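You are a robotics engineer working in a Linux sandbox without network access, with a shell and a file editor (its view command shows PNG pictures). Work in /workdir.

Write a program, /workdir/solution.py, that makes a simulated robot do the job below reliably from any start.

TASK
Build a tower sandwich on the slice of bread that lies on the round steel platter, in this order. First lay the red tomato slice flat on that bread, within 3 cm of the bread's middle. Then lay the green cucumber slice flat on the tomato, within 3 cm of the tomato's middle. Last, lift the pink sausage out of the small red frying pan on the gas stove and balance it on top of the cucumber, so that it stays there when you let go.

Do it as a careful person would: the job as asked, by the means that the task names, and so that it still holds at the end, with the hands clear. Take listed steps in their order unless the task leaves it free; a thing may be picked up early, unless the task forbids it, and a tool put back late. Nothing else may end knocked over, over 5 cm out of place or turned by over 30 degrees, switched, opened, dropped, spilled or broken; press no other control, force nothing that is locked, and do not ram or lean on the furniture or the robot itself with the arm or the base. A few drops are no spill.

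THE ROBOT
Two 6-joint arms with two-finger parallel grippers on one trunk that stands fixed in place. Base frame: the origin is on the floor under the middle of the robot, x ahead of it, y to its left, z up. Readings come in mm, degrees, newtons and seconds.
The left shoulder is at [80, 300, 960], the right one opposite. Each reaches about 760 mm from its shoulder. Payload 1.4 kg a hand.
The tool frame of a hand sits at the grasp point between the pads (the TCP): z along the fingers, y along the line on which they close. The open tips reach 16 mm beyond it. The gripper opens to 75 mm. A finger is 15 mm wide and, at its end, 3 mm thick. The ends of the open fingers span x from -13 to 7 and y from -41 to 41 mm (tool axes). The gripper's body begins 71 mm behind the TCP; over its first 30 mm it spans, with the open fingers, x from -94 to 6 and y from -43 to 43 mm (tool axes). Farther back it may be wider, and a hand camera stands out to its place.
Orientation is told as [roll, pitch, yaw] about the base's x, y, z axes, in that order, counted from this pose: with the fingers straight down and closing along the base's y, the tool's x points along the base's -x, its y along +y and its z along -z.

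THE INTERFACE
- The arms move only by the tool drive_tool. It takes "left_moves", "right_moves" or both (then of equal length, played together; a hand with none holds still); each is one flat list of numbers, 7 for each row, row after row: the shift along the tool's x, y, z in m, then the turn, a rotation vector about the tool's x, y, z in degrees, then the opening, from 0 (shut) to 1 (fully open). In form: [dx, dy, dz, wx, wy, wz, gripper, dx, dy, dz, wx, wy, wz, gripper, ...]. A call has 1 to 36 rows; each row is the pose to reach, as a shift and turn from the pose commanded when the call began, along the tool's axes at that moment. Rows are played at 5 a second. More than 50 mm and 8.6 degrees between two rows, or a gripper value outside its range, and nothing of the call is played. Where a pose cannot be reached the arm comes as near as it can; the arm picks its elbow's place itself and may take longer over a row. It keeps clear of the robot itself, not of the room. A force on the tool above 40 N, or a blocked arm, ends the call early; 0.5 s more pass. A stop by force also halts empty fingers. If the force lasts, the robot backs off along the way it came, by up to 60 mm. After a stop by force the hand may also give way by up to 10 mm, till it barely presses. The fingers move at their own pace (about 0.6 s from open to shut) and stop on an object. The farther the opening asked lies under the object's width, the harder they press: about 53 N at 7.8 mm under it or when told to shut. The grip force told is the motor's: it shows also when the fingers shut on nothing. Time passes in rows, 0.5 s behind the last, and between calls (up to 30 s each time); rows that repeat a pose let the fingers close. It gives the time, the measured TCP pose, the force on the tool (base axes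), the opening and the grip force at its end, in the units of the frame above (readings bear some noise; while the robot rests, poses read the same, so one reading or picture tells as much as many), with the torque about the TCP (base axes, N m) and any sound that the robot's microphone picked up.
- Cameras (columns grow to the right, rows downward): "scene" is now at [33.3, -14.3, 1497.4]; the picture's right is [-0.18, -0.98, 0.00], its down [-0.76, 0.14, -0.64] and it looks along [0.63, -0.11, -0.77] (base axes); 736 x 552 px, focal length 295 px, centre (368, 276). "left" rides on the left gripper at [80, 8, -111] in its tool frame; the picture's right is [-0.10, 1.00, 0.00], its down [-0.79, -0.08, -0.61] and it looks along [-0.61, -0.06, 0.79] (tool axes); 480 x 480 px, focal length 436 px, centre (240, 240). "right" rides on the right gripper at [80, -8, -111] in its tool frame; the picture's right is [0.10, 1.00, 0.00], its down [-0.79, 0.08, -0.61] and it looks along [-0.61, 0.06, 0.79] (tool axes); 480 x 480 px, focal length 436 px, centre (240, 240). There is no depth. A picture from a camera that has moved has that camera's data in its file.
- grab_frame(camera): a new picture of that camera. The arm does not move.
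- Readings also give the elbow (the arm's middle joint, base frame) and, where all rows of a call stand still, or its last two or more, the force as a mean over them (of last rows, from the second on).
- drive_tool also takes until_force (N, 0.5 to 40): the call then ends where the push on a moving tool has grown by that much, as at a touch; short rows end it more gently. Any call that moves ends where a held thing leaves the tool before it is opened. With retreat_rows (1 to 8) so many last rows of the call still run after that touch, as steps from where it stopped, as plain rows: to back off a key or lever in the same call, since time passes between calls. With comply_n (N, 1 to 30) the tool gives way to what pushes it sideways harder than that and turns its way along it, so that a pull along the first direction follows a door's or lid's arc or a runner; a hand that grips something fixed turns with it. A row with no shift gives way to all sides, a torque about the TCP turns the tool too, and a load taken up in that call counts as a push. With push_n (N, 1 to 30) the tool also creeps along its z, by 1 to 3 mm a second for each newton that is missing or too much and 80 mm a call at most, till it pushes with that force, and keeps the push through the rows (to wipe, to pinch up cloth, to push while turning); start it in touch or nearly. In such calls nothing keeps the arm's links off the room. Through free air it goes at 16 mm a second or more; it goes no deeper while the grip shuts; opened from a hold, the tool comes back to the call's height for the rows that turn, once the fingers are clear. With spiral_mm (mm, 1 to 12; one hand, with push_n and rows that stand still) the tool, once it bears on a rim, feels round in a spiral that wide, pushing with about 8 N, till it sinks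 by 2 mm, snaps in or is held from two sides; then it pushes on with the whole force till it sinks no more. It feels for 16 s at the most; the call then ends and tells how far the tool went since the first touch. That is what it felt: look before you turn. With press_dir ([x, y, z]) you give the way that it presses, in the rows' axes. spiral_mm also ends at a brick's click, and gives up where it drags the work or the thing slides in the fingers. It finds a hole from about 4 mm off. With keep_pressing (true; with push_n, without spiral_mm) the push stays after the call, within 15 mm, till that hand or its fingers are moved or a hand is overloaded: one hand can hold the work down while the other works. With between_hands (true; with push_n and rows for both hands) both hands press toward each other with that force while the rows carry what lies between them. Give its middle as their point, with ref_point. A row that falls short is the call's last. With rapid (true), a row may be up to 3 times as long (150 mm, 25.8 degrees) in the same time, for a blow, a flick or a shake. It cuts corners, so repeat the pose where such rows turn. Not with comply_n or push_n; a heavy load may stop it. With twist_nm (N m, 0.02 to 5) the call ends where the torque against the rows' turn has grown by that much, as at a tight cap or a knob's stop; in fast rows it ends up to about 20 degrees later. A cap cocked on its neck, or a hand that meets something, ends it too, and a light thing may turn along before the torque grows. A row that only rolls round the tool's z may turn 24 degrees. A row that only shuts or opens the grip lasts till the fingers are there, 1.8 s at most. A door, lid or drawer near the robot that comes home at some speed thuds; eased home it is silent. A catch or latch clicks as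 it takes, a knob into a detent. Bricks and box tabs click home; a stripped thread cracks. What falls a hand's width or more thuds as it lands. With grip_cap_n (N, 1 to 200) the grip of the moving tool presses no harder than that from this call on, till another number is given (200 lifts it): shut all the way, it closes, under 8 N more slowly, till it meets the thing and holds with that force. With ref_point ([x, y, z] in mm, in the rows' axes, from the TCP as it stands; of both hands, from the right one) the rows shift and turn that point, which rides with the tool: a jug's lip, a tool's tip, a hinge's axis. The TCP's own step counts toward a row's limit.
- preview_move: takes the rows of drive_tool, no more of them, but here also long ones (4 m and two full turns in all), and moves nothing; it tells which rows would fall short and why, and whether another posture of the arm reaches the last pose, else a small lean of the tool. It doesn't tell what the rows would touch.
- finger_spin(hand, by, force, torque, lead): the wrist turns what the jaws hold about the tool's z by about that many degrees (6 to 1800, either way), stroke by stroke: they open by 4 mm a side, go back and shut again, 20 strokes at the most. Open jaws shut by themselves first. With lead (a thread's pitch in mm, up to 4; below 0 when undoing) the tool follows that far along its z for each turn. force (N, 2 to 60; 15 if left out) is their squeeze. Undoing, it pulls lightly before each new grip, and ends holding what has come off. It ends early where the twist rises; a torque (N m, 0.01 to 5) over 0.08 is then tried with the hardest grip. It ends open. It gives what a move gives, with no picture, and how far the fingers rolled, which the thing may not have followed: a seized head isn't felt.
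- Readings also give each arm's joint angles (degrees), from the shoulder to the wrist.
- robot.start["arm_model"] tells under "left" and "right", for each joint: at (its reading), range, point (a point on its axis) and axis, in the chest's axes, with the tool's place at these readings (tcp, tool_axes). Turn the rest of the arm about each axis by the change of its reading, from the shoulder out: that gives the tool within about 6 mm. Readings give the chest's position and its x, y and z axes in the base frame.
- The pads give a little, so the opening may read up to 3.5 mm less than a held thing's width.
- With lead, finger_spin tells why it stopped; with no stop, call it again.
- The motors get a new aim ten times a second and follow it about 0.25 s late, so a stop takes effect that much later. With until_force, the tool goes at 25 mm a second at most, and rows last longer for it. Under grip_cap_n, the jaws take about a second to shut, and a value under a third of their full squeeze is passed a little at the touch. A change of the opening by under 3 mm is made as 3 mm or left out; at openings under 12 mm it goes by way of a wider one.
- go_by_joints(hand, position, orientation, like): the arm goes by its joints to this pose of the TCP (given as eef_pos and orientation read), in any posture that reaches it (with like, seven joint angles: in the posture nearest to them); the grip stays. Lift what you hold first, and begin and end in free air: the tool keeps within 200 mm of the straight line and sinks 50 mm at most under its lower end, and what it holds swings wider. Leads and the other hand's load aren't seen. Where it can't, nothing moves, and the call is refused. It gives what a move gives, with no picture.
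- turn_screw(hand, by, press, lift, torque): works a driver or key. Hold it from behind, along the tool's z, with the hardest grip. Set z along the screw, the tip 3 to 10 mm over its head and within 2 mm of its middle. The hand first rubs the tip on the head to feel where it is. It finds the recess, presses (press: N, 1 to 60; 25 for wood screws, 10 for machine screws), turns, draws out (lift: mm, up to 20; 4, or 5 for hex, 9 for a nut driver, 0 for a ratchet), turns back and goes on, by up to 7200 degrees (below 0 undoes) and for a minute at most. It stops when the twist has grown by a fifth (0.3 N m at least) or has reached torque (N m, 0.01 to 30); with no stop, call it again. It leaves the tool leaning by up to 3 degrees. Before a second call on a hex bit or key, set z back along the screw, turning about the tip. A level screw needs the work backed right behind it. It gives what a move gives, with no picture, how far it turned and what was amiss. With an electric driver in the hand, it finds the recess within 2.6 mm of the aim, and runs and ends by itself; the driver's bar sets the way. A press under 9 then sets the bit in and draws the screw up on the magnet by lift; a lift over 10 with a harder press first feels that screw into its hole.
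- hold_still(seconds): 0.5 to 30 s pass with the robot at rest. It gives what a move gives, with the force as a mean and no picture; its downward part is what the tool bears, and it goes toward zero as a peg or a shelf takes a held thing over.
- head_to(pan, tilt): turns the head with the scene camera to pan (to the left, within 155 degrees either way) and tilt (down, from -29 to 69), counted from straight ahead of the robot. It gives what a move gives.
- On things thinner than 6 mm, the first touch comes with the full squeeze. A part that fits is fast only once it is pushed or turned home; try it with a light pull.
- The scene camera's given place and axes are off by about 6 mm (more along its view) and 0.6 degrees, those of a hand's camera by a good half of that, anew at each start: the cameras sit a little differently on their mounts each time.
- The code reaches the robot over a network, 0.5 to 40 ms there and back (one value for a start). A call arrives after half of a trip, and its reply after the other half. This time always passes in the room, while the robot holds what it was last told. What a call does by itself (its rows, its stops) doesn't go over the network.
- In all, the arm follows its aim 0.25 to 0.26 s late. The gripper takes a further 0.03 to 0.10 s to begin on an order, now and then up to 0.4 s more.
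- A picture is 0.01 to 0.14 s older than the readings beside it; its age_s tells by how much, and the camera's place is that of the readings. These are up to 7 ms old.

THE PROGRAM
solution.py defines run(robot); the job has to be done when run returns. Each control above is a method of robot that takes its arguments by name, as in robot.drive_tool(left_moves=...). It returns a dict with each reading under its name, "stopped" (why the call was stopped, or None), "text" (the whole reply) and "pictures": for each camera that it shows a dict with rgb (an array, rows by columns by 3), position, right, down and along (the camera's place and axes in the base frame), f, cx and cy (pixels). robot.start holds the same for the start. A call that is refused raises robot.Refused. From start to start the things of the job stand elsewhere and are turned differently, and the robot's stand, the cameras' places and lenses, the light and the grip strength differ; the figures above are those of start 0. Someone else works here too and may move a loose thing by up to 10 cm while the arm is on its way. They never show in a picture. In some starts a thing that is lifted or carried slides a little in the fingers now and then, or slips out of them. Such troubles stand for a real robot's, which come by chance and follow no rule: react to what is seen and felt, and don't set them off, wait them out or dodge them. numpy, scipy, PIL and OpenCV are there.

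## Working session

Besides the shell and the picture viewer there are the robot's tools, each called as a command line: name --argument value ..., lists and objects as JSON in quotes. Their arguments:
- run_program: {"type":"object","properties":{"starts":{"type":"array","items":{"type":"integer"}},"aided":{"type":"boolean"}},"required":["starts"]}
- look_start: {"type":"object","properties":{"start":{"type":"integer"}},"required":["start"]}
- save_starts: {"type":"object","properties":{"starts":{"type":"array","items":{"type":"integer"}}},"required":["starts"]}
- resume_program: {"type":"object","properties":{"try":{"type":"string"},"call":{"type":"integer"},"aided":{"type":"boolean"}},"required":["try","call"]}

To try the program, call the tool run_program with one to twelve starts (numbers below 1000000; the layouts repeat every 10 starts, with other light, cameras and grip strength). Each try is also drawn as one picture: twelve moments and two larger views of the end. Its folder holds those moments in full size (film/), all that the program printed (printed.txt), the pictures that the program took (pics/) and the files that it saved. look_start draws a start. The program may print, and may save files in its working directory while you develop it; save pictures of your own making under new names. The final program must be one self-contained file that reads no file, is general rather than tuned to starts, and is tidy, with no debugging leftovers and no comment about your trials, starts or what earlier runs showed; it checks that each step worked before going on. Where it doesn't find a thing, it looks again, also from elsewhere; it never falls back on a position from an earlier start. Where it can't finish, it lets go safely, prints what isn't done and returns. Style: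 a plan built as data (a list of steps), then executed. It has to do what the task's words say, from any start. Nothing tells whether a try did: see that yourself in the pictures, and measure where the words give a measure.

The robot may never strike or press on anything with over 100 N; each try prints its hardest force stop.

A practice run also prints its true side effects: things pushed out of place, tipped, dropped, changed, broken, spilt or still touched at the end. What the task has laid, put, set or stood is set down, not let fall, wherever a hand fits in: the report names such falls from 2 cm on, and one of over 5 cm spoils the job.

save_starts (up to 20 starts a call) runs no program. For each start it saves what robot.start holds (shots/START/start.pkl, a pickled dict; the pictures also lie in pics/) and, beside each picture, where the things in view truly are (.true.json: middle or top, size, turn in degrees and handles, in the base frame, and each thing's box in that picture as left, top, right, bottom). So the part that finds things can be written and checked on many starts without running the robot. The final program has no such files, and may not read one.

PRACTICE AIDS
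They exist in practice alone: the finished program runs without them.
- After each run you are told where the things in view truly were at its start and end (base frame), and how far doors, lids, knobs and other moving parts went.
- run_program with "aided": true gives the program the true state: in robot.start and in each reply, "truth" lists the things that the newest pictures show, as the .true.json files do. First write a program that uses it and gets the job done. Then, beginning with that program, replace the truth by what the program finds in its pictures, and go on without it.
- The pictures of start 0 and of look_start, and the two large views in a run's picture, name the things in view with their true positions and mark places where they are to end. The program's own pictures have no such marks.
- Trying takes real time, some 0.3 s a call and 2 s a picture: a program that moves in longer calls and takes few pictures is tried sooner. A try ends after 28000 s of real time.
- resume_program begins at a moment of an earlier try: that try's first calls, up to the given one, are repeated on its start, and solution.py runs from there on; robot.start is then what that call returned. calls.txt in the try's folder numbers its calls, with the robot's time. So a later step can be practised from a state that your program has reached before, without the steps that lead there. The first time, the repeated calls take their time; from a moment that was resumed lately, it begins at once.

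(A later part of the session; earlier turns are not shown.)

```bash
cd /workdir/dev; cat p5_cook.py
```

```text
# ---------------------------------------------------------------- planning the hand's poses

def pinch_point(tilt):
    """The spot between the fingertips, in the tool frame, that belongs over a thing's middle."""
    return np.stack(np.broadcast_arrays(np.minimum(tilt / 6, 6.0), 0.0, 16.0), axis=-1)


def opening_for(kind):
    return min(kind.width + 28, FULL_OPENING)


def hovering(poses, kind):
    """Poses just clear of the thing, from which the fingers go down round it."""
    return raised(poses, 28 + kind.height, back=0.6)


def lowest_tip(poses, opening):
    """Height of the lowest corner of the fingertips."""
    tips = np.vstack([finger_corners(opening, side)[:2] for side in (-1, 1)])
    return on_hand(poses, tips)[..., 2].min(axis=-1)


def on_surface(place, height, yaw, tilt, lean, opening):
    """Poses with the pinch point over this place and the lower fingertip at this height."""
    poses = make_poses(place, yaw, tilt, lean)
    poses = shifted(poses, -(tool_axes(poses) @ pinch_point(poses[:, 4])[..., None])[..., 0])
    return raised(poses, height - lowest_tip(poses, opening)[:, None])


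def looking_at(place, yaw, tilt, lean, slant, distance):
    """Poses whose camera has this place `distance` away, `slant` degrees off the fingers' direction."""
    sight = HAND_CAMERA + distance[:, None] * heading(slant + 90)[..., [0, 2, 1]]
    poses = make_poses(place, yaw, tilt, lean)
    return shifted(poses, -(tool_axes(poses) @ sight[..., None])[..., 0])


class Planner:
    """Chooses poses and paths that the arm reaches and that keep clear of the kitchen."""

    def __init__(self, arm, kitchen):
        self.arm, self.kitchen = arm, kitchen

    def ranked(self, poses, cost, kind, opening, foot):
        """Indices of the workable poses for a thing that rests at the height `foot`, the best first."""
        kitchen, shape = self.kitchen, hand_shape(opening)
        room = np.minimum(kitchen.clearance(poses, shape, FOOD, floor=0),
                          kitchen.clearance(poses, shape[shape[:, 3] > 0], FOOD, floor=BOARD_TOP))
        indices = np.flatnonzero(room > 4)
        beneath = [other for other, seen in kitchen.things.items() if other is kind or seen.top < foot + 5]
        cost = cost + 2 * (18 - np.minimum(room, kitchen.clearance(poses, shape, beneath, floor=0))).clip(0)
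        if len(indices):
            both = np.vstack([poses[indices], hovering(poses[indices], kind)])
            easy, fair, possible = (self.arm.linkage.reaches(both, spare).reshape(2, -1).all(axis=0)
                                    for spare in (6, 4, 2))
            cost[indices] += 8 * ~easy + 16 * ~fair
            indices = indices[possible]
        return indices[np.argsort(cost[indices])]

    def grip(self, seen, goal, shunned=(), like=None):
        """A pose for taking the thing, such that the hand can lay it at `goal` as it lay.

        It is turned other than the grips in `shunned` where it can be, and much as `like` if given.
        """
        kind, natural = seen.kind, self.arm.azimuth(seen.middle)
        yaws, tilts, leans, shorts = natural + np.arange(-90, 91, 10), np.arange(0, 46, 3), [0], [0]
        if kind.rolls:
            askew = np.add.outer([-180, 0, 180], [-45, -32, -20, -10, -5, 0, 5, 10, 20, 32, 45]).ravel()
            yaws = natural + wrap(seen.yaw - natural, 180) + askew
            yaws = yaws[np.abs(yaws - natural) < 110]
            tilts, leans, shorts = np.arange(0, 64, 3), [-16, -8, 0, 8, 16], [-4, 3, 10]
        yaw, tilt, lean, short = grid(yaws, tilts, leans, shorts)
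        poses = on_surface(seen.middle - short[:, None] * heading(yaw), seen.foot, yaw, tilt, lean, opening_for(kind))
        cost = (tilt + 0.05 * lean ** 2 + 0.12 * np.abs(yaw - natural) + 0.2 * (short + 4) ** 2
                + 0.04 * kind.rolls * wrap(yaw - seen.yaw, 180) ** 2)
        if like is not None:
            cost += np.abs(poses[:, 3:] - like[3:]) @ [1.0, 1.5, 1.0]
        for earlier in shunned:
            cost += 30 * (np.abs(wrap(yaw - earlier[3], 180)) < 35) * (not kind.rolls)
        hopeless = set()
        for pose in poses[self.ranked(poses, cost, kind, opening_for(kind), seen.foot)]:
            if tuple(pose[4:]) not in hopeless:
                with suppress(Trouble):
                    self.lay(kind, goal + 25 * heading(self.arm.azimuth(goal)), pose)
                    return pose
                hopeless.add(tuple(pose[4:]))
        raise Trouble(f"the hand has no way to take the {kind.name} where it lies")

    def lay(self, kind, goal, grip, leeway=0):
        """A pose for setting a thing down on `goal`, tilted at most `leeway` more than its `grip`."""
        turn, extra = grid(np.arange(-72, 73, 6), np.arange(0, leeway + 1, 3))
        poses = on_surface(goal, goal[2], self.arm.azimuth(goal) + turn, grip[4] + extra, grip[5], kind.width)
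        order = self.ranked(poses, 0.4 * np.abs(turn) + 10 * extra, kind, kind.width + 20, goal[2])
        if not len(order):
            raise Trouble(f"the hand has no way to lay the {kind.name} down")
        return poses[order[0]]

    def viewpoint(self, seen, yaw, balls):
        """A pose, turned by about this yaw, from which the hand camera sees the thing well."""
        turn, tilt, slant, distance = grid(np.arange(-60, 61, 20), np.arange(0, 46, 5), [17, 22, 27],
                                           np.arange(210, 430, 30))
        poses = looking_at(seen.middle, yaw + turn, tilt, 0.0, slant, distance)
        cameras = on_hand(poses, HAND_CAMERA[None])[:, 0]
        outline = (seen.middle - cameras)[:, None] + seen.kind.half_length * heading(np.arange(0, 360, 45))
        outline = outline @ tool_axes(poses)
        fit = ((np.degrees(np.arctan2(-outline[..., 0], outline[..., 2])).min(axis=1) > 11.5)
               & (tilt + slant < 62) & (self.kitchen.clearance(poses, balls) > 18))
        if fit.any():
            fit[fit] = self.arm.linkage.reaches(poses[fit], 4)
        if not fit.any():
            raise Trouble(f"the hand camera has no view of the {seen.kind.name}")
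        cost = (distance + 3 * np.abs(tilt - 8) + 2 * np.abs(turn) - 2 * slant
                + 60 * (5 - self.kitchen.sight_room(cameras, seen)).clip(0))
        return poses[fit][cost[fit].argmin()]

    def side_view(self, place):
        """A pose from which the left hand's camera sees this place from low down on its left."""
        yaw, distance = grid([-65, -75, -55, -85, -45, -95], np.array([320, 300, 345, 280, 370]))
        poses = looking_at(place, yaw, 41.0, 0.0, 21.0, distance)
        fit = self.arm.linkage.reaches(poses, 3) & (self.kitchen.clearance(poses, hand_shape(FULL_OPENING)) > 20)
        if not fit.any():
            raise Trouble("the left hand has no view of the sandwich")
        return poses[fit][0]

    def path(self, goal, balls):
        """A low way round the arm's foot to this pose, rising over whatever stands between."""
        arm, start = self.arm, self.arm.pose
        count = int(max(np.linalg.norm(goal[:3] - start[:3]) / 20, np.abs(goal[3:] - start[3:]).sum() / 6)) + 3
        share = np.linspace(0, 1, count)
        poses = np.linspace(start, goal, count)
        outward = heading(np.linspace(arm.azimuth(start), arm.azimuth(goal), count))
        radius = np.linspace(apart(start, arm.base), apart(goal, arm.base), count)
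        ends = self.kitchen.clearance(np.array([start, goal]), balls) - 2
        margin = np.minimum(25, np.minimum(ends[0] + 6 * np.arange(count), ends[1] + 6 * np.arange(count)[::-1]))
        rises = np.arange(0, 220, 7.0)
        bulge = np.minimum(1, 4 * np.minimum(share, 1 - share))
        slopes = 18 * np.abs(np.subtract.outer(np.arange(count), np.arange(count)))
        options = []
        for pull in (0, 25, 50, 80, 120, 180, -40, -80):
            poses[:, :2] = (arm.base + (radius - pull * bulge)[:, None] * outward)[:, :2]
            lifted = shifted(np.repeat(poses[:, None], len(rises), axis=1), rises[:, None] * UP)
            clear = self.kitchen.clearance(lifted.reshape(-1, 6), balls).reshape(count, -1) >= margin[:, None]
            rise = (rises[clear.argmax(axis=1)] - slopes).max(axis=1)
            path = shifted(poses, rise[:, None] * UP)
            if (self.kitchen.clearance(path, balls) >= margin - 3).all() and arm.linkage.reaches(path[1:-1], 1).all():
                toward_edge = max(0, min(start[0], goal[0]) - 25 - path[:, 0].min())
                options.append((rise.max() + 0.25 * abs(pull) + 2 * toward_edge, path))
                if rise.max() < 15:
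                    break
        if not options:
            raise Trouble("the arm has no clear way to its goal")
        return [*min(options, key=lambda option: option[0])[1], goal]


# ---------------------------------------------------------------- doing the job

def offset(view, upper, lower):
    """The way from the middle of the lower thing to that of the upper, taking this one to rest on it."""
    return view.at_height(upper, lower.top + upper.kind.height / 2).middle - lower.middle


@dataclass
class Load:
    """What the hand holds, how it was taken, and where its middle is in the tool frame."""
    kind: Kind
    grip: np.ndarray
    middle: np.ndarray

    def seen_at(self, pose):
        """Where the load should be when the hand has this pose."""
        return Sighting(self.kind, on_hand(pose, self.middle[None])[0], pose[3], spread=np.eye(3) * 5.0 ** 2)


class Cook:
    """The right hand does the work; the left one lends its camera for a view from the side."""
    HEAD_POSES = ((-18, 52), (-40, 60), (5, 45))
    SEARCH_AZIMUTHS = (-35, 0, 35)
    SECOND_LOOKS = (0, 30, -30)
    PARKED_RIGHT, PARKED_LEFT = -88, 68

    def __init__(self, robot):
        self.robot = robot
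        self.arm, self.left_arm = Arm(robot, "right"), Arm(robot, "left")
        self.kitchen = Kitchen(self.arm.base)
        self.planner, self.left_planner = Planner(self.arm, self.kitchen), Planner(self.left_arm, self.kitchen)
        self.things = self.kitchen.things
        self.load = self.watched = None
        self.done, self.offsets = set(), {}
        self.failed_grips = []

    # ---- moving

    def outline(self):
        """Balls round the hand and what it holds."""
        if self.load is None:
            return hand_shape(self.arm.width)
        kind, grip = self.load.kind, self.load.grip
        surface = Rotation.from_rotvec(UP * np.radians(grip[3])).apply(kind.surface()[::5])
        held = self.load.middle + surface @ tool_axes(grip)
        return np.vstack([hand_shape(self.arm.width), np.c_[held, np.zeros(len(held))]])

    def travel(self, goal):
        lag = self.arm.aim - self.arm.pose
        path = self.planner.path(goal, self.outline())
        shares = np.linspace(1, 0, len(path))
        self.arm.drive(*[pose + share * lag for pose, share in zip(path, shares)][1:], rest=1)
        self.check_load()

    def park(self):
        """Takes the working hand up and out of the head camera's view."""
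        arm = self.arm
        if arm.pose[2] < 990 or apart(arm.pose, arm.base) > 300:
            self.travel(arm.drawn_in(np.clip(arm.azimuth(arm.pose), -40, 30)))
        if abs(arm.azimuth(arm.aim) - self.PARKED_RIGHT) > 1:
            arm.swing(self.PARKED_RIGHT)

    def move_left_hand(self, place=None):
        """Puts the left hand's camera on this place or, without one, parks that hand; failing that, it stays."""
        arm, planner = self.left_arm, self.left_planner
        self.kitchen.lookout = None
        with suppress(Trouble):
            goal = arm.drawn_in(self.PARKED_LEFT) if place is None else planner.side_view(place)
            arm.drive(*planner.path(goal, hand_shape(FULL_OPENING))[1:], rest=1)
            self.watched = place
        self.kitchen.lookout = arm.pose

    def check_load(self):
        if self.load and not self.arm.holds():
            raise Trouble(f"the {self.load.kind.name} slipped out of the hand")

    # ---- looking

    def picture(self, camera):
        return View(self.robot.grab_frame(camera=camera)["pictures"][camera])

    def view_from(self, arm):
        view = self.picture(arm.side)
        for side in (-1, 1):
            view.hidden |= view.shadow_of(on_hand(arm.pose, finger_corners(arm.width, side)))
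        return view

    def view_of(self, kind, yaw):
        """Brings the working hand's camera near a thing and takes a picture."""
        self.travel(self.planner.viewpoint(self.things[kind], yaw, self.outline()))
        return self.view_from(self.arm)

    def search_views(self):
        """Views of the worktop with their slack in height: from the head, then from the hand, then near the bread."""
        for pan, tilt in self.HEAD_POSES:
            self.robot.head_to(pan=pan, tilt=tilt)
            yield self.picture("scene"), 3
        self.move_left_hand()
        for azimuth in self.SEARCH_AZIMUTHS:
            self.arm.swing(azimuth, tilt=8.0)
            yield self.view_from(self.arm), 15
        if BREAD in self.things:
            for turn in (-40, 40):
                yield self.view_of(BREAD, self.arm.azimuth(self.things[BREAD].middle) + turn), 40

    def survey(self, step):
        """Looks from one place after another till all that the step needs is found."""
        wanted = [kind for kind in (*FOOD, JUG) if not (self.is_stacked(kind) and kind in self.things)]
        needed = {BREAD, step.thing, step.base}
        self.park()
        for view, height_slack in self.search_views():
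            for kind in list(wanted):
                seen = self.kitchen.recognise(view, kind, height_slack)
                if seen:
                    self.things[kind] = seen
                    wanted.remove(kind)
            if needed.issubset(self.things):
                return self.park()
        raise Trouble("not found: " + ", ".join(kind.name for kind in needed.difference(self.things)))

    def is_stacked(self, kind):
        return kind is BREAD or any(step.thing is kind for step in self.done)

    def look_for(self, view, kind, slack, within):
        """The best sighting of a thing near where it was last seen; one far from there has to be a clear one."""
        guess = self.things[kind].middle.copy()
        if self.is_stacked(kind):
            guess[2] = stack_height(kind) - kind.height / 2
        found = view.find(kind, guess, slack, within, lying_on(kind))
        return next((seen for seen in found if seen.match > 0.7 or apart(seen.middle, guess) < 50), None)

    def sight(self, view, kind, slack, within):
        """Looks for a thing with the working hand's camera, and notes where it is now."""
        seen = self.look_for(view, kind, slack, within)
        if seen:
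            self.kitchen.note(view, seen)
        return seen

    def approach(self, kind, yaw):
        """Brings the hand camera near a thing, from one side or another, till it sees the thing."""
        for turn in self.SECOND_LOOKS:
            if self.sight(self.view_of(kind, yaw + turn), kind, (60, 60), 130):
                return
        self.lose(kind)

    def lose(self, kind):
        self.kitchen.misses.append(self.things.pop(kind))
        self.done -= {step for step in PLAN if step.thing is kind}
        raise Trouble(f"the {kind.name} is not where it was seen")

    def infer(self, view, step, lower):
        """A layer whose outline is hard to make out: it lies on `lower` as it last did, if its colour shows there."""
        if lower and step in self.done:
            expected = replace(lower, kind=step.thing, middle=lower.middle + self.offsets[step])
            if view.shows_traces_of(expected):
                return expected
        return None

    def find_layer(self, view, kind, merit=0.75):
        """A layer of the sandwich by its own outline or, if that has less merit, by that of the layer beneath."""
        seen = self.look_for(view, kind, (60, 25), 130)
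        for step in PLAN:
            if step.thing is kind and not (seen and seen.merit > merit):
                seen = self.infer(view, step, self.look_for(view, step.base, (60, 25), 130)) or seen
        return seen

    def judge(self, view, steps):
        """Notes, from the bread up, which of these steps hold; returns the layers that the view shows."""
        layers = {BREAD: self.sight(view, BREAD, (60, 15), 130)}
        for step in steps:
            upper, lower = self.sight(view, step.thing, (60, 15), 130), layers[step.base]
            if upper and lower:
                self.offsets[step] = offset(view, upper, lower)
                lies_right = np.hypot(*self.offsets[step][:2]) <= step.tolerance
                (self.done.add if lies_right else self.done.discard)(step)
            layers[step.thing] = upper or self.infer(view, step, lower)
        return layers

    def inspect(self, step, yaw):
        """Whether the step's thing is seen to lie on its base; earlier steps are checked again."""
        self.arm.set_opening(FULL_OPENING, rest=0)
        for turn in self.SECOND_LOOKS:
            layers = self.judge(self.view_of(BREAD, yaw + turn), PLAN[:PLAN.index(step) + 1])
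            if layers[step.thing] and layers[step.base]:
                return step in self.done
        self.lose(step.base if layers[step.thing] else step.thing)

    # ---- taking and laying

    def pick_up(self, kind, goal):
        arm = self.arm
        arm.set_opening(opening_for(kind), rest=0)
        self.approach(kind, arm.azimuth(self.things[kind].middle))
        grip = self.planner.grip(self.things[kind], goal, self.failed_grips)
        self.failed_grips.append(grip)
        if grip[4] > STEEPEST_HOVER_VIEW:
            self.approach(kind, grip[3])
        else:
            self.travel(hovering(grip, kind))
            if not self.sight(self.view_from(arm), kind, (15, 30), 30):
                raise Trouble(f"the {kind.name} is no longer under the hand")
        seen = self.things[kind]
        grip = self.planner.grip(seen, goal, like=grip)
        if np.abs(hovering(grip, kind) - arm.pose).max() > 12:
            self.travel(hovering(grip, kind))
        beneath = [other for other in FOOD[:FOOD.index(kind)] if self.kitchen.lies_near(other, seen.middle, 1)]
        if BREAD in beneath:
            foot = BREAD_TOP + sum(layer.height for layer in beneath[1:])
            arm.ease_down(raised(grip, foot + 2 - seen.foot))
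        else:
            arm.touch_down(grip)
            arm.drive(raised(arm.aim, (kind.pinched - arm.width) / 2 * abs(np.sin(np.radians(grip[5])))))
        if not arm.pinch(kind):
            raise Trouble(f"the fingers did not close on the {kind.name}")
        middle = np.append(seen.middle[:2], lowest_tip(arm.pose, arm.width) + kind.height / 2)
        self.load = Load(kind, arm.pose, (middle - arm.pose[:3]) @ tool_axes(arm.pose) * [1, 0, 1])
        if not (self.kitchen.on_stove(middle) or self.kitchen.on_platter(middle)):
            self.kitchen.vacated.append(middle - UP * kind.height / 2)
        del self.things[kind]
        self.failed_grips.clear()
        self.lift(kind)
        self.check_load()

    def lift(self, kind):
        """Rises from a surface to where the hand may travel."""
        low = self.arm.aim
        self.arm.drive(raised(low, 22), raised(hovering(low, kind), 6), stride=10, rest=1)

    def hover_over(self, base):
        """Brings the load over `base`; returns the hand's turn, a gauge, and the base as seen from the side."""
        arm, load = self.arm, self.load
        for _ in range(3):
            pose = self.planner.lay(load.kind, self.top_of(base), load.grip, leeway=6)
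            pose[:2] += (self.things[base].middle - load.seen_at(pose).middle)[:2]
            self.travel(raised(pose, HOVER_GAP, back=0.3))
            gauge, side_view = Gauge(pose[:3]), self.view_from(self.left_arm)
            from_side = self.find_layer(side_view, base, merit=0)
            self.gauge_from_side(gauge, side_view, from_side)
            self.gauge_from_above(gauge, base)
            shift = (gauge.position() - pose[:3]) * [1, 1, 0]
            self.things[base].middle = self.things[base].middle + shift
            if len(gauge.readings) == 3 and np.linalg.norm(shift) < 25:
                break
        if len(gauge.readings) == 1:
            self.lose(base)
        return pose[3:], gauge, from_side

    def gauge_from_side(self, gauge, view, base):
        held = view.find_held(self.load.seen_at(self.arm.pose), 60)
        if held and base:
            gauge.note("side", self.arm.pose, held, base)

    def gauge_from_above(self, gauge, base):
        view, expected = self.view_from(self.arm), self.load.seen_at(self.arm.pose)
        seen = self.find_layer(view, base)
        if seen:
            held = view.find_held(expected, 14) or expected
            gauge.note("above", self.arm.pose, replace(held, middle=(held.middle + expected.middle) / 2), seen)

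    def check_base(self, base):
        """Makes sure that `base` has not left the layer beneath it."""
        for step in [step for step in self.done if step.thing is base]:
            view = self.view_from(self.arm)
            upper, lower = self.find_layer(view, base), self.look_for(view, step.base, (60, 25), 130)
            if upper and lower and np.hypot(*offset(view, upper, lower)[:2]) > step.tolerance + 8:
                self.done.discard(step)
                raise Trouble(f"the {base.name} has left the {step.base.name}")

    def lay(self, step):
        """Lines the load up just over the middle of its base, and lets it go without pressing on anything."""
        base = step.base
        turn, gauge, from_side = self.hover_over(base)
        self.check_base(base)
        for _ in range(3):
            before = gauge.position()
            self.arm.ease_down(np.append(before + UP * LOOKING_GAP, turn))
            self.gauge_from_side(gauge, self.view_from(self.left_arm), from_side)
            self.gauge_from_above(gauge, base)
            if np.linalg.norm(gauge.position() - before) < 5:
                break
        # A round thing tips forward and rolls a little to the right as it is let go.
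        allowance = step.thing.rolls * (3.2 * heading(turn[0] + 90) - 2 * heading(turn[0]))
        self.set_down(np.append(gauge.position() + allowance + UP * step.gap, turn))

    def put_aside(self):
        """Sets the load down where it was taken or, if that was on the platter, on a free spot."""
        kind, pose = self.load.kind, self.load.grip
        if self.kitchen.on_platter(pose):
            pose = self.planner.lay(kind, self.kitchen.free_spot(), pose, leeway=6)
        self.travel(hovering(pose, kind))
        self.set_down(raised(pose, RETURN_GAP))

    def set_down(self, pose):
        """Lowers the load to this pose, lets go and rises."""
        arm, load = self.arm, self.load
        arm.ease_down(pose)
        self.check_load()
        self.things[load.kind], self.load = load.seen_at(arm.pose), None
        arm.set_opening(load.kind.width + 6, rest=4)
        arm.set_opening(load.kind.width + 18, rest=20 if load.kind.rolls else 2)
        self.lift(load.kind)

    def top_of(self, kind):
        return np.append(self.things[kind].middle[:2], stack_height(kind))

    def carry_out(self, step):
        self.done &= set(PLAN[:PLAN.index(step)])
        self.survey(step)
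        goal = self.top_of(step.base)
        if self.watched is None or apart(self.watched, goal) > 45:
            self.move_left_hand(goal)
        if apart(self.things[step.thing].middle, goal) < 45 and self.inspect(step, self.arm.azimuth(goal)):
            return
        for kind in lying_on(step.thing)[::-1]:
            if any(self.kitchen.lies_near(kind, place, step.thing.radius)
                   for place in (goal, self.things[step.thing].middle) if self.kitchen.on_platter(place)):
                self.pick_up(kind, self.kitchen.free_spot())
                self.put_aside()
        self.pick_up(step.thing, goal)
        self.lay(step)
        if not self.inspect(step, self.arm.pose[3]):
            raise Trouble(f"the {step.thing.name} is not in its place on the {step.base.name}")

    def let_go(self):
        """Puts back what the hand still holds, and lifts the open hand off whatever it touches."""
        arm = self.arm
        with suppress(Trouble, self.robot.Refused):
            arm.drive(arm.aim, rest=2)
            self.check_load()
            if self.load:
                return self.put_aside()
        self.load = None
        with suppress(Trouble, self.robot.Refused):
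            arm.set_opening(max(arm.opening, arm.width + 18))
            room = self.kitchen.clearance(arm.pose[None], self.outline(), floor=BOARD_TOP)[0]
            if room < 15 or self.kitchen.in_pan(arm.pose):
                arm.drive(raised(arm.aim, 30, back=0.45), stride=10)


def run(robot):
    cook = Cook(robot)
    cook.left_arm.swing(cook.PARKED_LEFT)
    for _ in range(MOST_TRIES):
        step = next((step for step in PLAN if step not in cook.done), None)
        if step is None:
            break
        try:
            cook.carry_out(step)
            print(f"The {step.thing.name} lies on the {step.base.name}.")
        except (Trouble, robot.Refused) as trouble:
            print(f"Trouble with the {step.thing.name}: {trouble}.")
            cook.let_go()
    with suppress(Trouble, robot.Refused):
        cook.park()
        cook.move_left_hand()
    for step in PLAN:
        if step not in cook.done:
            print(f"Not done: the {step.thing.name} does not lie on the {step.base.name}.")
```

```bash
cd /workdir/dev; cat p3_arm.py p4_kitchen.py
```

```text
# ---------------------------------------------------------------- the arms

FINGERS_DOWN = np.diag([-1.0, 1.0, -1.0])
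FULL_OPENING, FINGER_STEP = 75.0, 3.2
LEAST_GRIP, FIRM_GRIP = 0.55, 2.2
HAND_CAMERA = np.array([80.0, 0.0, -111.0])


def make_poses(places, yaw, tilt, lean):
    angles = np.stack(np.broadcast_arrays(yaw, tilt, lean), axis=-1)
    return np.concatenate(np.broadcast_arrays(places, angles), axis=-1).astype(float)


def tool_axes(poses):
    """The tool's axes, as columns, at the given pose(s)."""
    angles = poses[..., [3, 5, 4]] * [1, 1, -1]
    return Rotation.from_euler("ZXY", angles, degrees=True).as_matrix() @ FINGERS_DOWN


def on_hand(poses, points):
    """Where these tool-frame points are at the given pose(s)."""
    return poses[..., None, :3] + points @ np.swapaxes(tool_axes(poses), -1, -2)


def shifted(poses, shift):
    return np.concatenate([poses[..., :3] + shift, poses[..., 3:]], axis=-1)


def raised(poses, rise, back=0.0):
    """Poses lifted in the plane of the pads; a tilted hand draws back by the share `back`."""
    yaw, tilt, lean = np.moveaxis(poses[..., 3:, None], -2, 0)
    way = (UP + np.tan(np.radians(lean)) * heading(yaw[..., 0] - 90)
           - back * np.sin(np.radians(tilt)) * heading(yaw[..., 0]))
    return shifted(poses, rise * way)


def finger_corners(opening, side):
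    """Tool-frame corners of one finger: its tip's two first, then those of its root."""
    inner = opening / 2
    return np.array([[7, inner + 2, 16], [-8, inner + 2, 16], [6, inner + 27, -60], [-90, inner + 27, -60],
                     [6, inner, -60], [-90, inner, -60]]) * [1, side, 1]


def hand_shape(opening):
    """Balls (x, y, z, radius in the tool frame) that outline the right hand and its camera."""
    edges = [((0, -4, -140, 8), (87, -9, -120, 8)), ((-44, 0, -125, 35), (-44, 0, -195, 45))]
    for side in (-1, 1):
        front, rear, front_root, rear_root = np.c_[finger_corners(opening, side)[:4], np.zeros(4)]
        edges += [(front, front_root), (rear, rear_root), (front_root, rear_root),
                  (front_root, (6, 43 * side, -100, 0)), (rear_root, (-94, 43 * side, -100, 0)),
                  ((2, 39 * side, -97, 4), (2, 0, -97, 4)), ((6, 43 * side, -100, 0), (-94, 43 * side, -100, 0))]
        edges += [((-94, 43 * side, back, 0), (-94, 0, back, 0)) for back in (-71, -100)]
    return np.vstack([np.linspace(a, b, 7) for a, b in edges] + [(87, -9, -120, 19)])


class Linkage:
    """The arm's joints, to tell which poses it reaches."""
    JOINTS = [0, 1, 3, 4, 5, 6]
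    ELBOW = 2

    def __init__(self, start, side):
        model = start["arm_model"][side]
        chest, axes = np.array(start["chest position"]), np.array(start["chest axes"])
        self.rest, self.limits, pivots, hinges = (np.array(model[key])[self.JOINTS]
                                                  for key in ("at", "range", "point", "axis"))
        self.pivots = chest + pivots @ axes
        self.hinges = hinges @ axes / np.linalg.norm(hinges, axis=1, keepdims=True)
        self.tcp = chest + np.array(model["tcp"]) @ axes
        self.tool = Rotation.from_matrix((np.array(model["tool_axes"]) @ axes).T).as_matrix()
        self.base = self.pivots[0] * [1, 1, 0]

    def forward(self, angles):
        """The TCP, the tool's axes and the Jacobian for each row of joint angles."""
        turn, shift = np.tile(np.eye(3), (len(angles), 1, 1)), np.zeros((len(angles), 3))
        pivots, hinges = [], []
        for pivot, hinge, change in zip(self.pivots, self.hinges, np.radians(angles - self.rest).T):
            pivots.append(turn @ pivot + shift)
            hinges.append(turn @ hinge)
            turn = turn @ Rotation.from_rotvec(change[:, None] * hinge).as_matrix()
            shift = pivots[-1] - turn @ pivot
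        tcp = turn @ self.tcp + shift
        jacobian = np.concatenate([np.cross(hinges, tcp - np.array(pivots)), 200 * np.array(hinges)], axis=2)
        return tcp, turn @ self.tool, jacobian.transpose(1, 2, 0)

    def reaches(self, poses, spare):
        """Which poses are reached with `spare` degrees left in each joint and a bent elbow."""
        low, high = self.limits[:, 0] + spare, self.limits[:, 1] - spare
        low[self.ELBOW] = 15 + 3.5 * spare
        angles = np.tile(self.rest, (len(poses), 1))
        angles[:, 0] += self.hinges[0, 2] * (bearing(poses[:, :3] - self.base) - bearing(self.tcp - self.base))
        wanted = tool_axes(poses)
        for _ in range(16):
            tcp, tool, jacobian = self.forward(angles)
            twist = Rotation.from_matrix(wanted @ tool.transpose(0, 2, 1)).as_rotvec()
            error = np.c_[poses[:, :3] - tcp, 200 * twist]
            transposed = jacobian.transpose(0, 2, 1)
            step = np.linalg.solve(transposed @ jacobian + 100 * np.eye(6), transposed @ error[..., None])[..., 0]
            step /= np.maximum(1, 2.5 * np.abs(step).max(axis=1, keepdims=True))
            angles = np.clip(angles + np.degrees(step), low, high)
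        return np.linalg.norm(error, axis=1) < 1


class Arm:
    """Drives one arm. `aim` is the pose last commanded, `pose` the one last measured."""

    def __init__(self, robot, side):
        self.robot, self.side = robot, side
        self.linkage = Linkage(robot.start, side)
        self.base = self.linkage.base
        self.read(robot.start)
        self.aim, self.opening = self.pose, FULL_OPENING

    def read(self, reply):
        turn = Rotation.from_euler("xyz", reply[f"{self.side}_orientation"], degrees=True)
        yaw, lean, pitch = turn.as_euler("ZXY", degrees=True)
        self.pose = np.array([*reply[f"{self.side}_eef_pos"], yaw, -pitch, lean])
        self.width, self.squeeze = reply[f"{self.side}_width"], reply[f"{self.side}_gripper_force"]

    def azimuth(self, places):
        return bearing(places[..., :3] - self.base)

    def drive(self, *path, stride=30.0, rest=0, **options):
        """Moves the aim through these poses, and rests there for `rest` rows."""
        poses = [self.aim]
        for pose in path:
            change = np.abs(pose - poses[-1])
            rows = max(np.linalg.norm(change[:3]) / stride, change[3:].sum() / 8, 1)
            poses += list(np.linspace(poses[-1], pose, int(np.ceil(rows)) + 1)[1:])
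        poses = np.array(poses[1:] + poses[-1:] * rest)
        for batch in np.array_split(poses, int(np.ceil(len(poses) / 36))):
            axes = tool_axes(self.aim)
            rows = np.c_[(batch[:, :3] - self.aim[:3]) @ axes / 1000,
                         Rotation.from_matrix(axes.T @ tool_axes(batch)).as_rotvec(degrees=True),
                         np.full(len(batch), self.opening / FULL_OPENING)]
            reply = self.robot.drive_tool(**{f"{self.side}_moves": rows.ravel().tolist()}, **options)
            self.read(reply)
            self.aim = batch[-1]
            if reply["stopped"] or "out of reach" in reply["text"]:
                self.aim = self.pose
            if reply["stopped"]:
                raise Trouble(reply["stopped"].split(";")[0])

    def set_opening(self, opening, rest=2):
        """Moves the fingers alone. A soft thing that gives between them may stop the call; it is then repeated."""
        aim, self.opening = self.aim, float(np.clip(opening, 0, FULL_OPENING))
        for _ in range(2):
            with suppress(Trouble):
                return self.drive(aim, rest=rest)

    def pinch(self, kind):
        """Closes the fingers on a soft thing, only as far as it takes to hold it; tells if they do."""
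        for steps in (3, 2, 1, 0):
            self.set_opening(kind.pinched + steps * FINGER_STEP)
            if self.squeeze > FIRM_GRIP:
                break
        return any(self.holds() for _ in range(2)) and self.width < kind.pinched + 2 * FINGER_STEP

    def holds(self):
        """Whether the fingers feel something between them; if several readings deny it, they close a step more."""
        for closing in (0, 0, 0, FINGER_STEP):
            if self.squeeze < LEAST_GRIP:
                self.set_opening(self.opening - closing)
        return self.squeeze >= LEAST_GRIP and self.width > FINGER_STEP

    def descend(self, pose, beyond=0.0):
        """Lowers the hand in small steps to this pose, or up to `beyond` past it; tells if it was stopped.

        A stopped hand is left resting lightly on what it met. The farther the arm is stretched,
        the longer the hand may stick even in free air.
        """
        self.drive(self.aim + raised(pose, np.clip(self.pose[2] - pose[2], 5, 16)) - self.pose)
        lowest, patience = pose[2] - beyond, 3 + apart(pose, self.base) / 62
        trail = [(self.aim[2], self.pose[2])]
        while self.pose[2] > lowest + 0.7 and len(trail) < 30:
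            drift = raised(pose, self.pose[2] - pose[2]) - self.pose
            steering = 0.6 if self.pose[2] > pose[2] + 5 or not beyond else 0.2
            step = np.clip(self.pose[2] - lowest, 1.5, 3.0)
            self.drive(raised(self.aim + steering * drift * [1, 1, 0, 0, 0, 0], -step))
            trail.append((self.aim[2], self.pose[2]))
            earlier = np.array([entry for entry in trail if entry[0] > self.aim[2] + patience - 0.5])
            lag = self.pose[2] - self.aim[2]
            if len(earlier) and self.pose[2] > earlier[:, 1].min() - 2 and lag > patience / 2:
                free_lag = np.clip(np.median(earlier[:, 1] - earlier[:, 0]), 2.5, lag)
                self.drive(raised(self.aim, lag - free_lag + 0.5))
                return True
        return False

    def touch_down(self, pose):
        """Sets the fingertips lightly on the hard surface near this pose."""
        if not self.descend(pose, beyond=24):
            raise Trouble("the fingers met nothing where they should have touched down")

    def ease_down(self, pose):
        """Lowers the hand to this pose in free air; it backs off if it meets anything."""
        if self.descend(pose):
            self.drive(raised(self.aim, 5))

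    def drawn_in(self, azimuth, tilt=0.0):
        """Pose(s) near the arm's foot and high above the worktop."""
        return make_poses(self.base + 235 * heading(azimuth) + UP * 1020, azimuth, tilt, 0.0)

    def swing(self, azimuth, tilt=0.0):
        """Turns the drawn-in arm to this azimuth."""
        self.drive(*self.drawn_in(np.linspace(self.azimuth(self.aim), azimuth, 10)[1:], tilt), rest=1)

# ---------------------------------------------------------------- the room to move in

@dataclass
class Obstacle:
    """All that lies within `radius` of a level line, or of a ring round it, between two heights.

    Its place may be off by `doubt`, which counts for less the nearer the hand has to go.
    """
    start: np.ndarray
    end: np.ndarray
    top: float
    radius: float = 0.0
    ring: float = 0.0
    bottom: float = 0.0
    doubt: float = 0.0

    def distance(self, points):
        line, offset = (self.end - self.start)[:2], points[..., :2] - self.start[:2]
        along = np.clip(offset @ line / max(line @ line, 1), 0, 1)
        beside = np.abs(np.linalg.norm(offset - along[..., None] * line, axis=-1) - self.ring) - self.radius
        above = np.maximum(points[..., 2] - self.top, self.bottom - points[..., 2])
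        gap = np.hypot(beside.clip(0), above.clip(0)) + np.maximum(beside, above).clip(max=0)
        return gap - np.clip(0.6 * gap, 0, self.doubt)


def outline_of(seen):
    kind = seen.kind
    half = (kind.core[0] - kind.core[1]) * heading(seen.yaw)
    return Obstacle(seen.middle - half, seen.middle + half, seen.top, kind.radius + 1.2 * kind.core[1])


class Kitchen:
    """What has been seen where, and how much room it leaves the arm."""

    def __init__(self, base):
        self.base = base
        self.things = {}
        self.misses, self.vacated = [], []
        self.platter = self.pan = self.stove = self.lookout = None
        self.handle_yaw, self.pan_doubt = 180.0, 0.0

    def in_pan(self, place):
        return self.pan is not None and apart(place, self.pan) < PAN_RADIUS

    def on_stove(self, place):
        return self.stove is not None and place[0] > self.stove[0] - 138 and -330 < place[1] - self.stove[1] < 150

    def on_platter(self, place):
        return self.platter is not None and apart(place, self.platter) < PLATTER_RADIUS

    def lies_near(self, kind, place, radius):
        """Whether a part of the thing is known to lie within `radius` of this place."""
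        return kind in self.things and outline_of(self.things[kind]).distance(place * [1, 1, 0]) < radius

    def free_spot(self):
        """The roomiest of the places on the board that a thing has been taken from."""
        if not self.vacated:
            raise Trouble("no free spot is known")
        return max(self.vacated, key=lambda spot: min(apart(spot, seen.middle) for seen in self.things.values()))

    def note(self, view, seen):
        """Takes the hand camera's sighting of a known thing; a small correction holds for its neighbours, too."""
        last = self.things[seen.kind].middle
        shift = (seen.middle - last) * [1, 1, 0]
        correction = shift * (np.linalg.norm(shift) < 45)
        if seen.kind is BREAD:
            self.platter = self.platter + shift
        elif self.in_pan(last):
            near, rim = self.pan + correction, seen.foot + PAN_RIM - PAN_FLOOR
            pan, contrast = view.find_rim(near, rim, PAN_RADIUS, 24)
            pan = pan if contrast > 0.2 else np.append(near[:2], rim)
            # The fingertips' height is off by about half as much as that of a view from farther back.
            excess = UP * (seen.foot - PAN_FLOOR) / 2
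            self.pan, self.pan_doubt, seen = pan - excess, 0.0, replace(seen, middle=seen.middle - excess)
        elif not self.on_platter(last):
            if self.pan_doubt:
                self.pan = self.pan + correction
            if JUG in self.things:
                self.things[JUG].middle += correction
        self.things[seen.kind] = seen

    def candidates(self, view, kind, foot, height_slack, **options):
        """Sightings before the arm, or near where the thing was; those that came to nothing come last."""
        place, within = (self.things[kind].middle, 140) if kind in self.things else (self.base + [380, 0, 0], 480)
        guess = np.append(place[:2], foot + kind.height / 2)
        found = view.find(kind, guess, (np.inf, height_slack), within, **options)
        return sorted((seen for seen in found if seen.middle[0] > self.base[0] + 90), key=lambda seen: -seen.merit
                      + 0.25 * sum(kind is missed.kind and apart(seen.middle, missed.middle) < 25
                                   for missed in self.misses))

    def recognise(self, view, kind, height_slack):
        """Finds a thing anywhere in the view, and notes the platter or pan that it lies on."""
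        if kind is BREAD:
            for seen in self.candidates(view, kind, BREAD_TOP - kind.height, height_slack,
                                        cover=lying_on(kind), least=0.75):
                platter, contrast = view.find_rim(seen.middle, PLATTER_RIM, PLATTER_RADIUS, 40)
                if contrast > 0.12:
                    self.platter = platter
                    return seen
            return None
        if kind is SAUSAGE:
            for seen in self.candidates(view, kind, PAN_FLOOR, height_slack):
                pan, contrast = view.find_rim(seen.middle, PAN_RIM, PAN_RADIUS, 64)
                handle_yaw, redness = view.find_handle(pan)
                if contrast > 0.15 and redness > 0.6:
                    self.pan, self.handle_yaw, self.pan_doubt = pan, handle_yaw, DISTANT_VIEW_DOUBT
                    self.stove = pan if self.stove is None else self.stove
                    return seen
            if self.pan is None:
                return None
        for seen in self.candidates(view, kind, BOARD_TOP - 7, height_slack, cover=lying_on(kind), least=0.3):
            if kind is JUG:
                return seen
            seen = self.settled(view, seen)
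            if seen.match >= (0.5 if self.on_platter(seen.middle) else 0.7):
                return seen
        return None

    def settled(self, view, seen):
        """Slides a sighting along its line of sight onto the first raised support that this meets."""
        for foot, holds in ((PAN_FLOOR, self.in_pan), (STOVE_TOP, self.on_stove), (BREAD_TOP, self.on_platter)):
            slid = view.at_height(seen, foot + seen.kind.height / 2)
            if holds(slid.middle):
                return slid
        return seen

    def obstacles(self, ignoring):
        """The arms' own feet, the watching hand, the kitchenware, and the food but for `ignoring`."""
        platter, pan, found = self.platter, self.pan, []
        for foot in (self.base, self.base * [1, -1, 1]):
            found += [Obstacle(foot, foot, 1010, 70), Obstacle(foot + [0, -60, 0], foot + [0, 60, 0], 865, 112)]
        if self.lookout is not None:
            tip, wrist = on_hand(self.lookout, np.array([[0, 0, 0], [0, 0, -260]]))
            found.append(Obstacle(tip, wrist, np.inf, 60, bottom=tip[2] - 35))
        if platter is not None:
            found.append(Obstacle(platter, platter, PLATTER_RIM, ring=PLATTER_RADIUS))
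        if pan is not None:
            found.append(Obstacle(pan, pan, pan[2], 3, ring=PAN_RADIUS - 3))
            for start, rise in ((PAN_RADIUS + 10, 4), (PAN_RADIUS + 55, 13), (PAN_RADIUS + 80, 21)):
                ends = pan + np.outer([start, HANDLE_END], heading(self.handle_yaw))
                found.append(Obstacle(*ends, pan[2] + rise, 12, bottom=pan[2] - 20, doubt=self.pan_doubt))
            for start, end, top in (((-138, 150), (-138, -330), STOVE_TOP), ((-123, 154), (-123, 700), GRILL_TOP),
                                    ((-123, 154), (200, 154), GRILL_TOP), ((-50, 165), (-50, 700), BACK_ROW_TOP),
                                    ((-123, -330), (-123, -800), BACK_ROW_TOP)):
                found.append(Obstacle(self.stove[:2] + start, self.stove[:2] + end, top))
            found.append(Obstacle(self.stove + [20, 0, 0], self.stove + [20, -200, 0], STOVE_TOP, 145))
        for kind, seen in self.things.items():
            if kind is JUG:
                found.append(Obstacle(seen.middle, seen.middle, JUG_TOP, JUG_RADIUS))
            elif kind not in ignoring:
                found.append(outline_of(seen))
        return found

    def clearance(self, poses, balls, ignoring=(), floor=WORKTOP):
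        """The least room round these tool-frame balls at each pose."""
        points = on_hand(poses, balls[:, :3])
        gaps = [obstacle.distance(points) for obstacle in self.obstacles(ignoring)] + [points[..., 2] - floor]
        return (np.min(gaps, axis=0) - balls[:, 3]).min(axis=-1)

    def sight_room(self, cameras, seen):
        """By how much the lines from each camera to the ends of the thing miss the kitchenware."""
        ends = seen.middle + np.outer([-1, 1], seen.kind.half_length * heading(seen.yaw))
        lines = np.linspace(ends, cameras[:, None], 50)[2:]
        return np.min([obstacle.distance(lines) for obstacle in self.obstacles(FOOD)], axis=(0, 1, 3))
```

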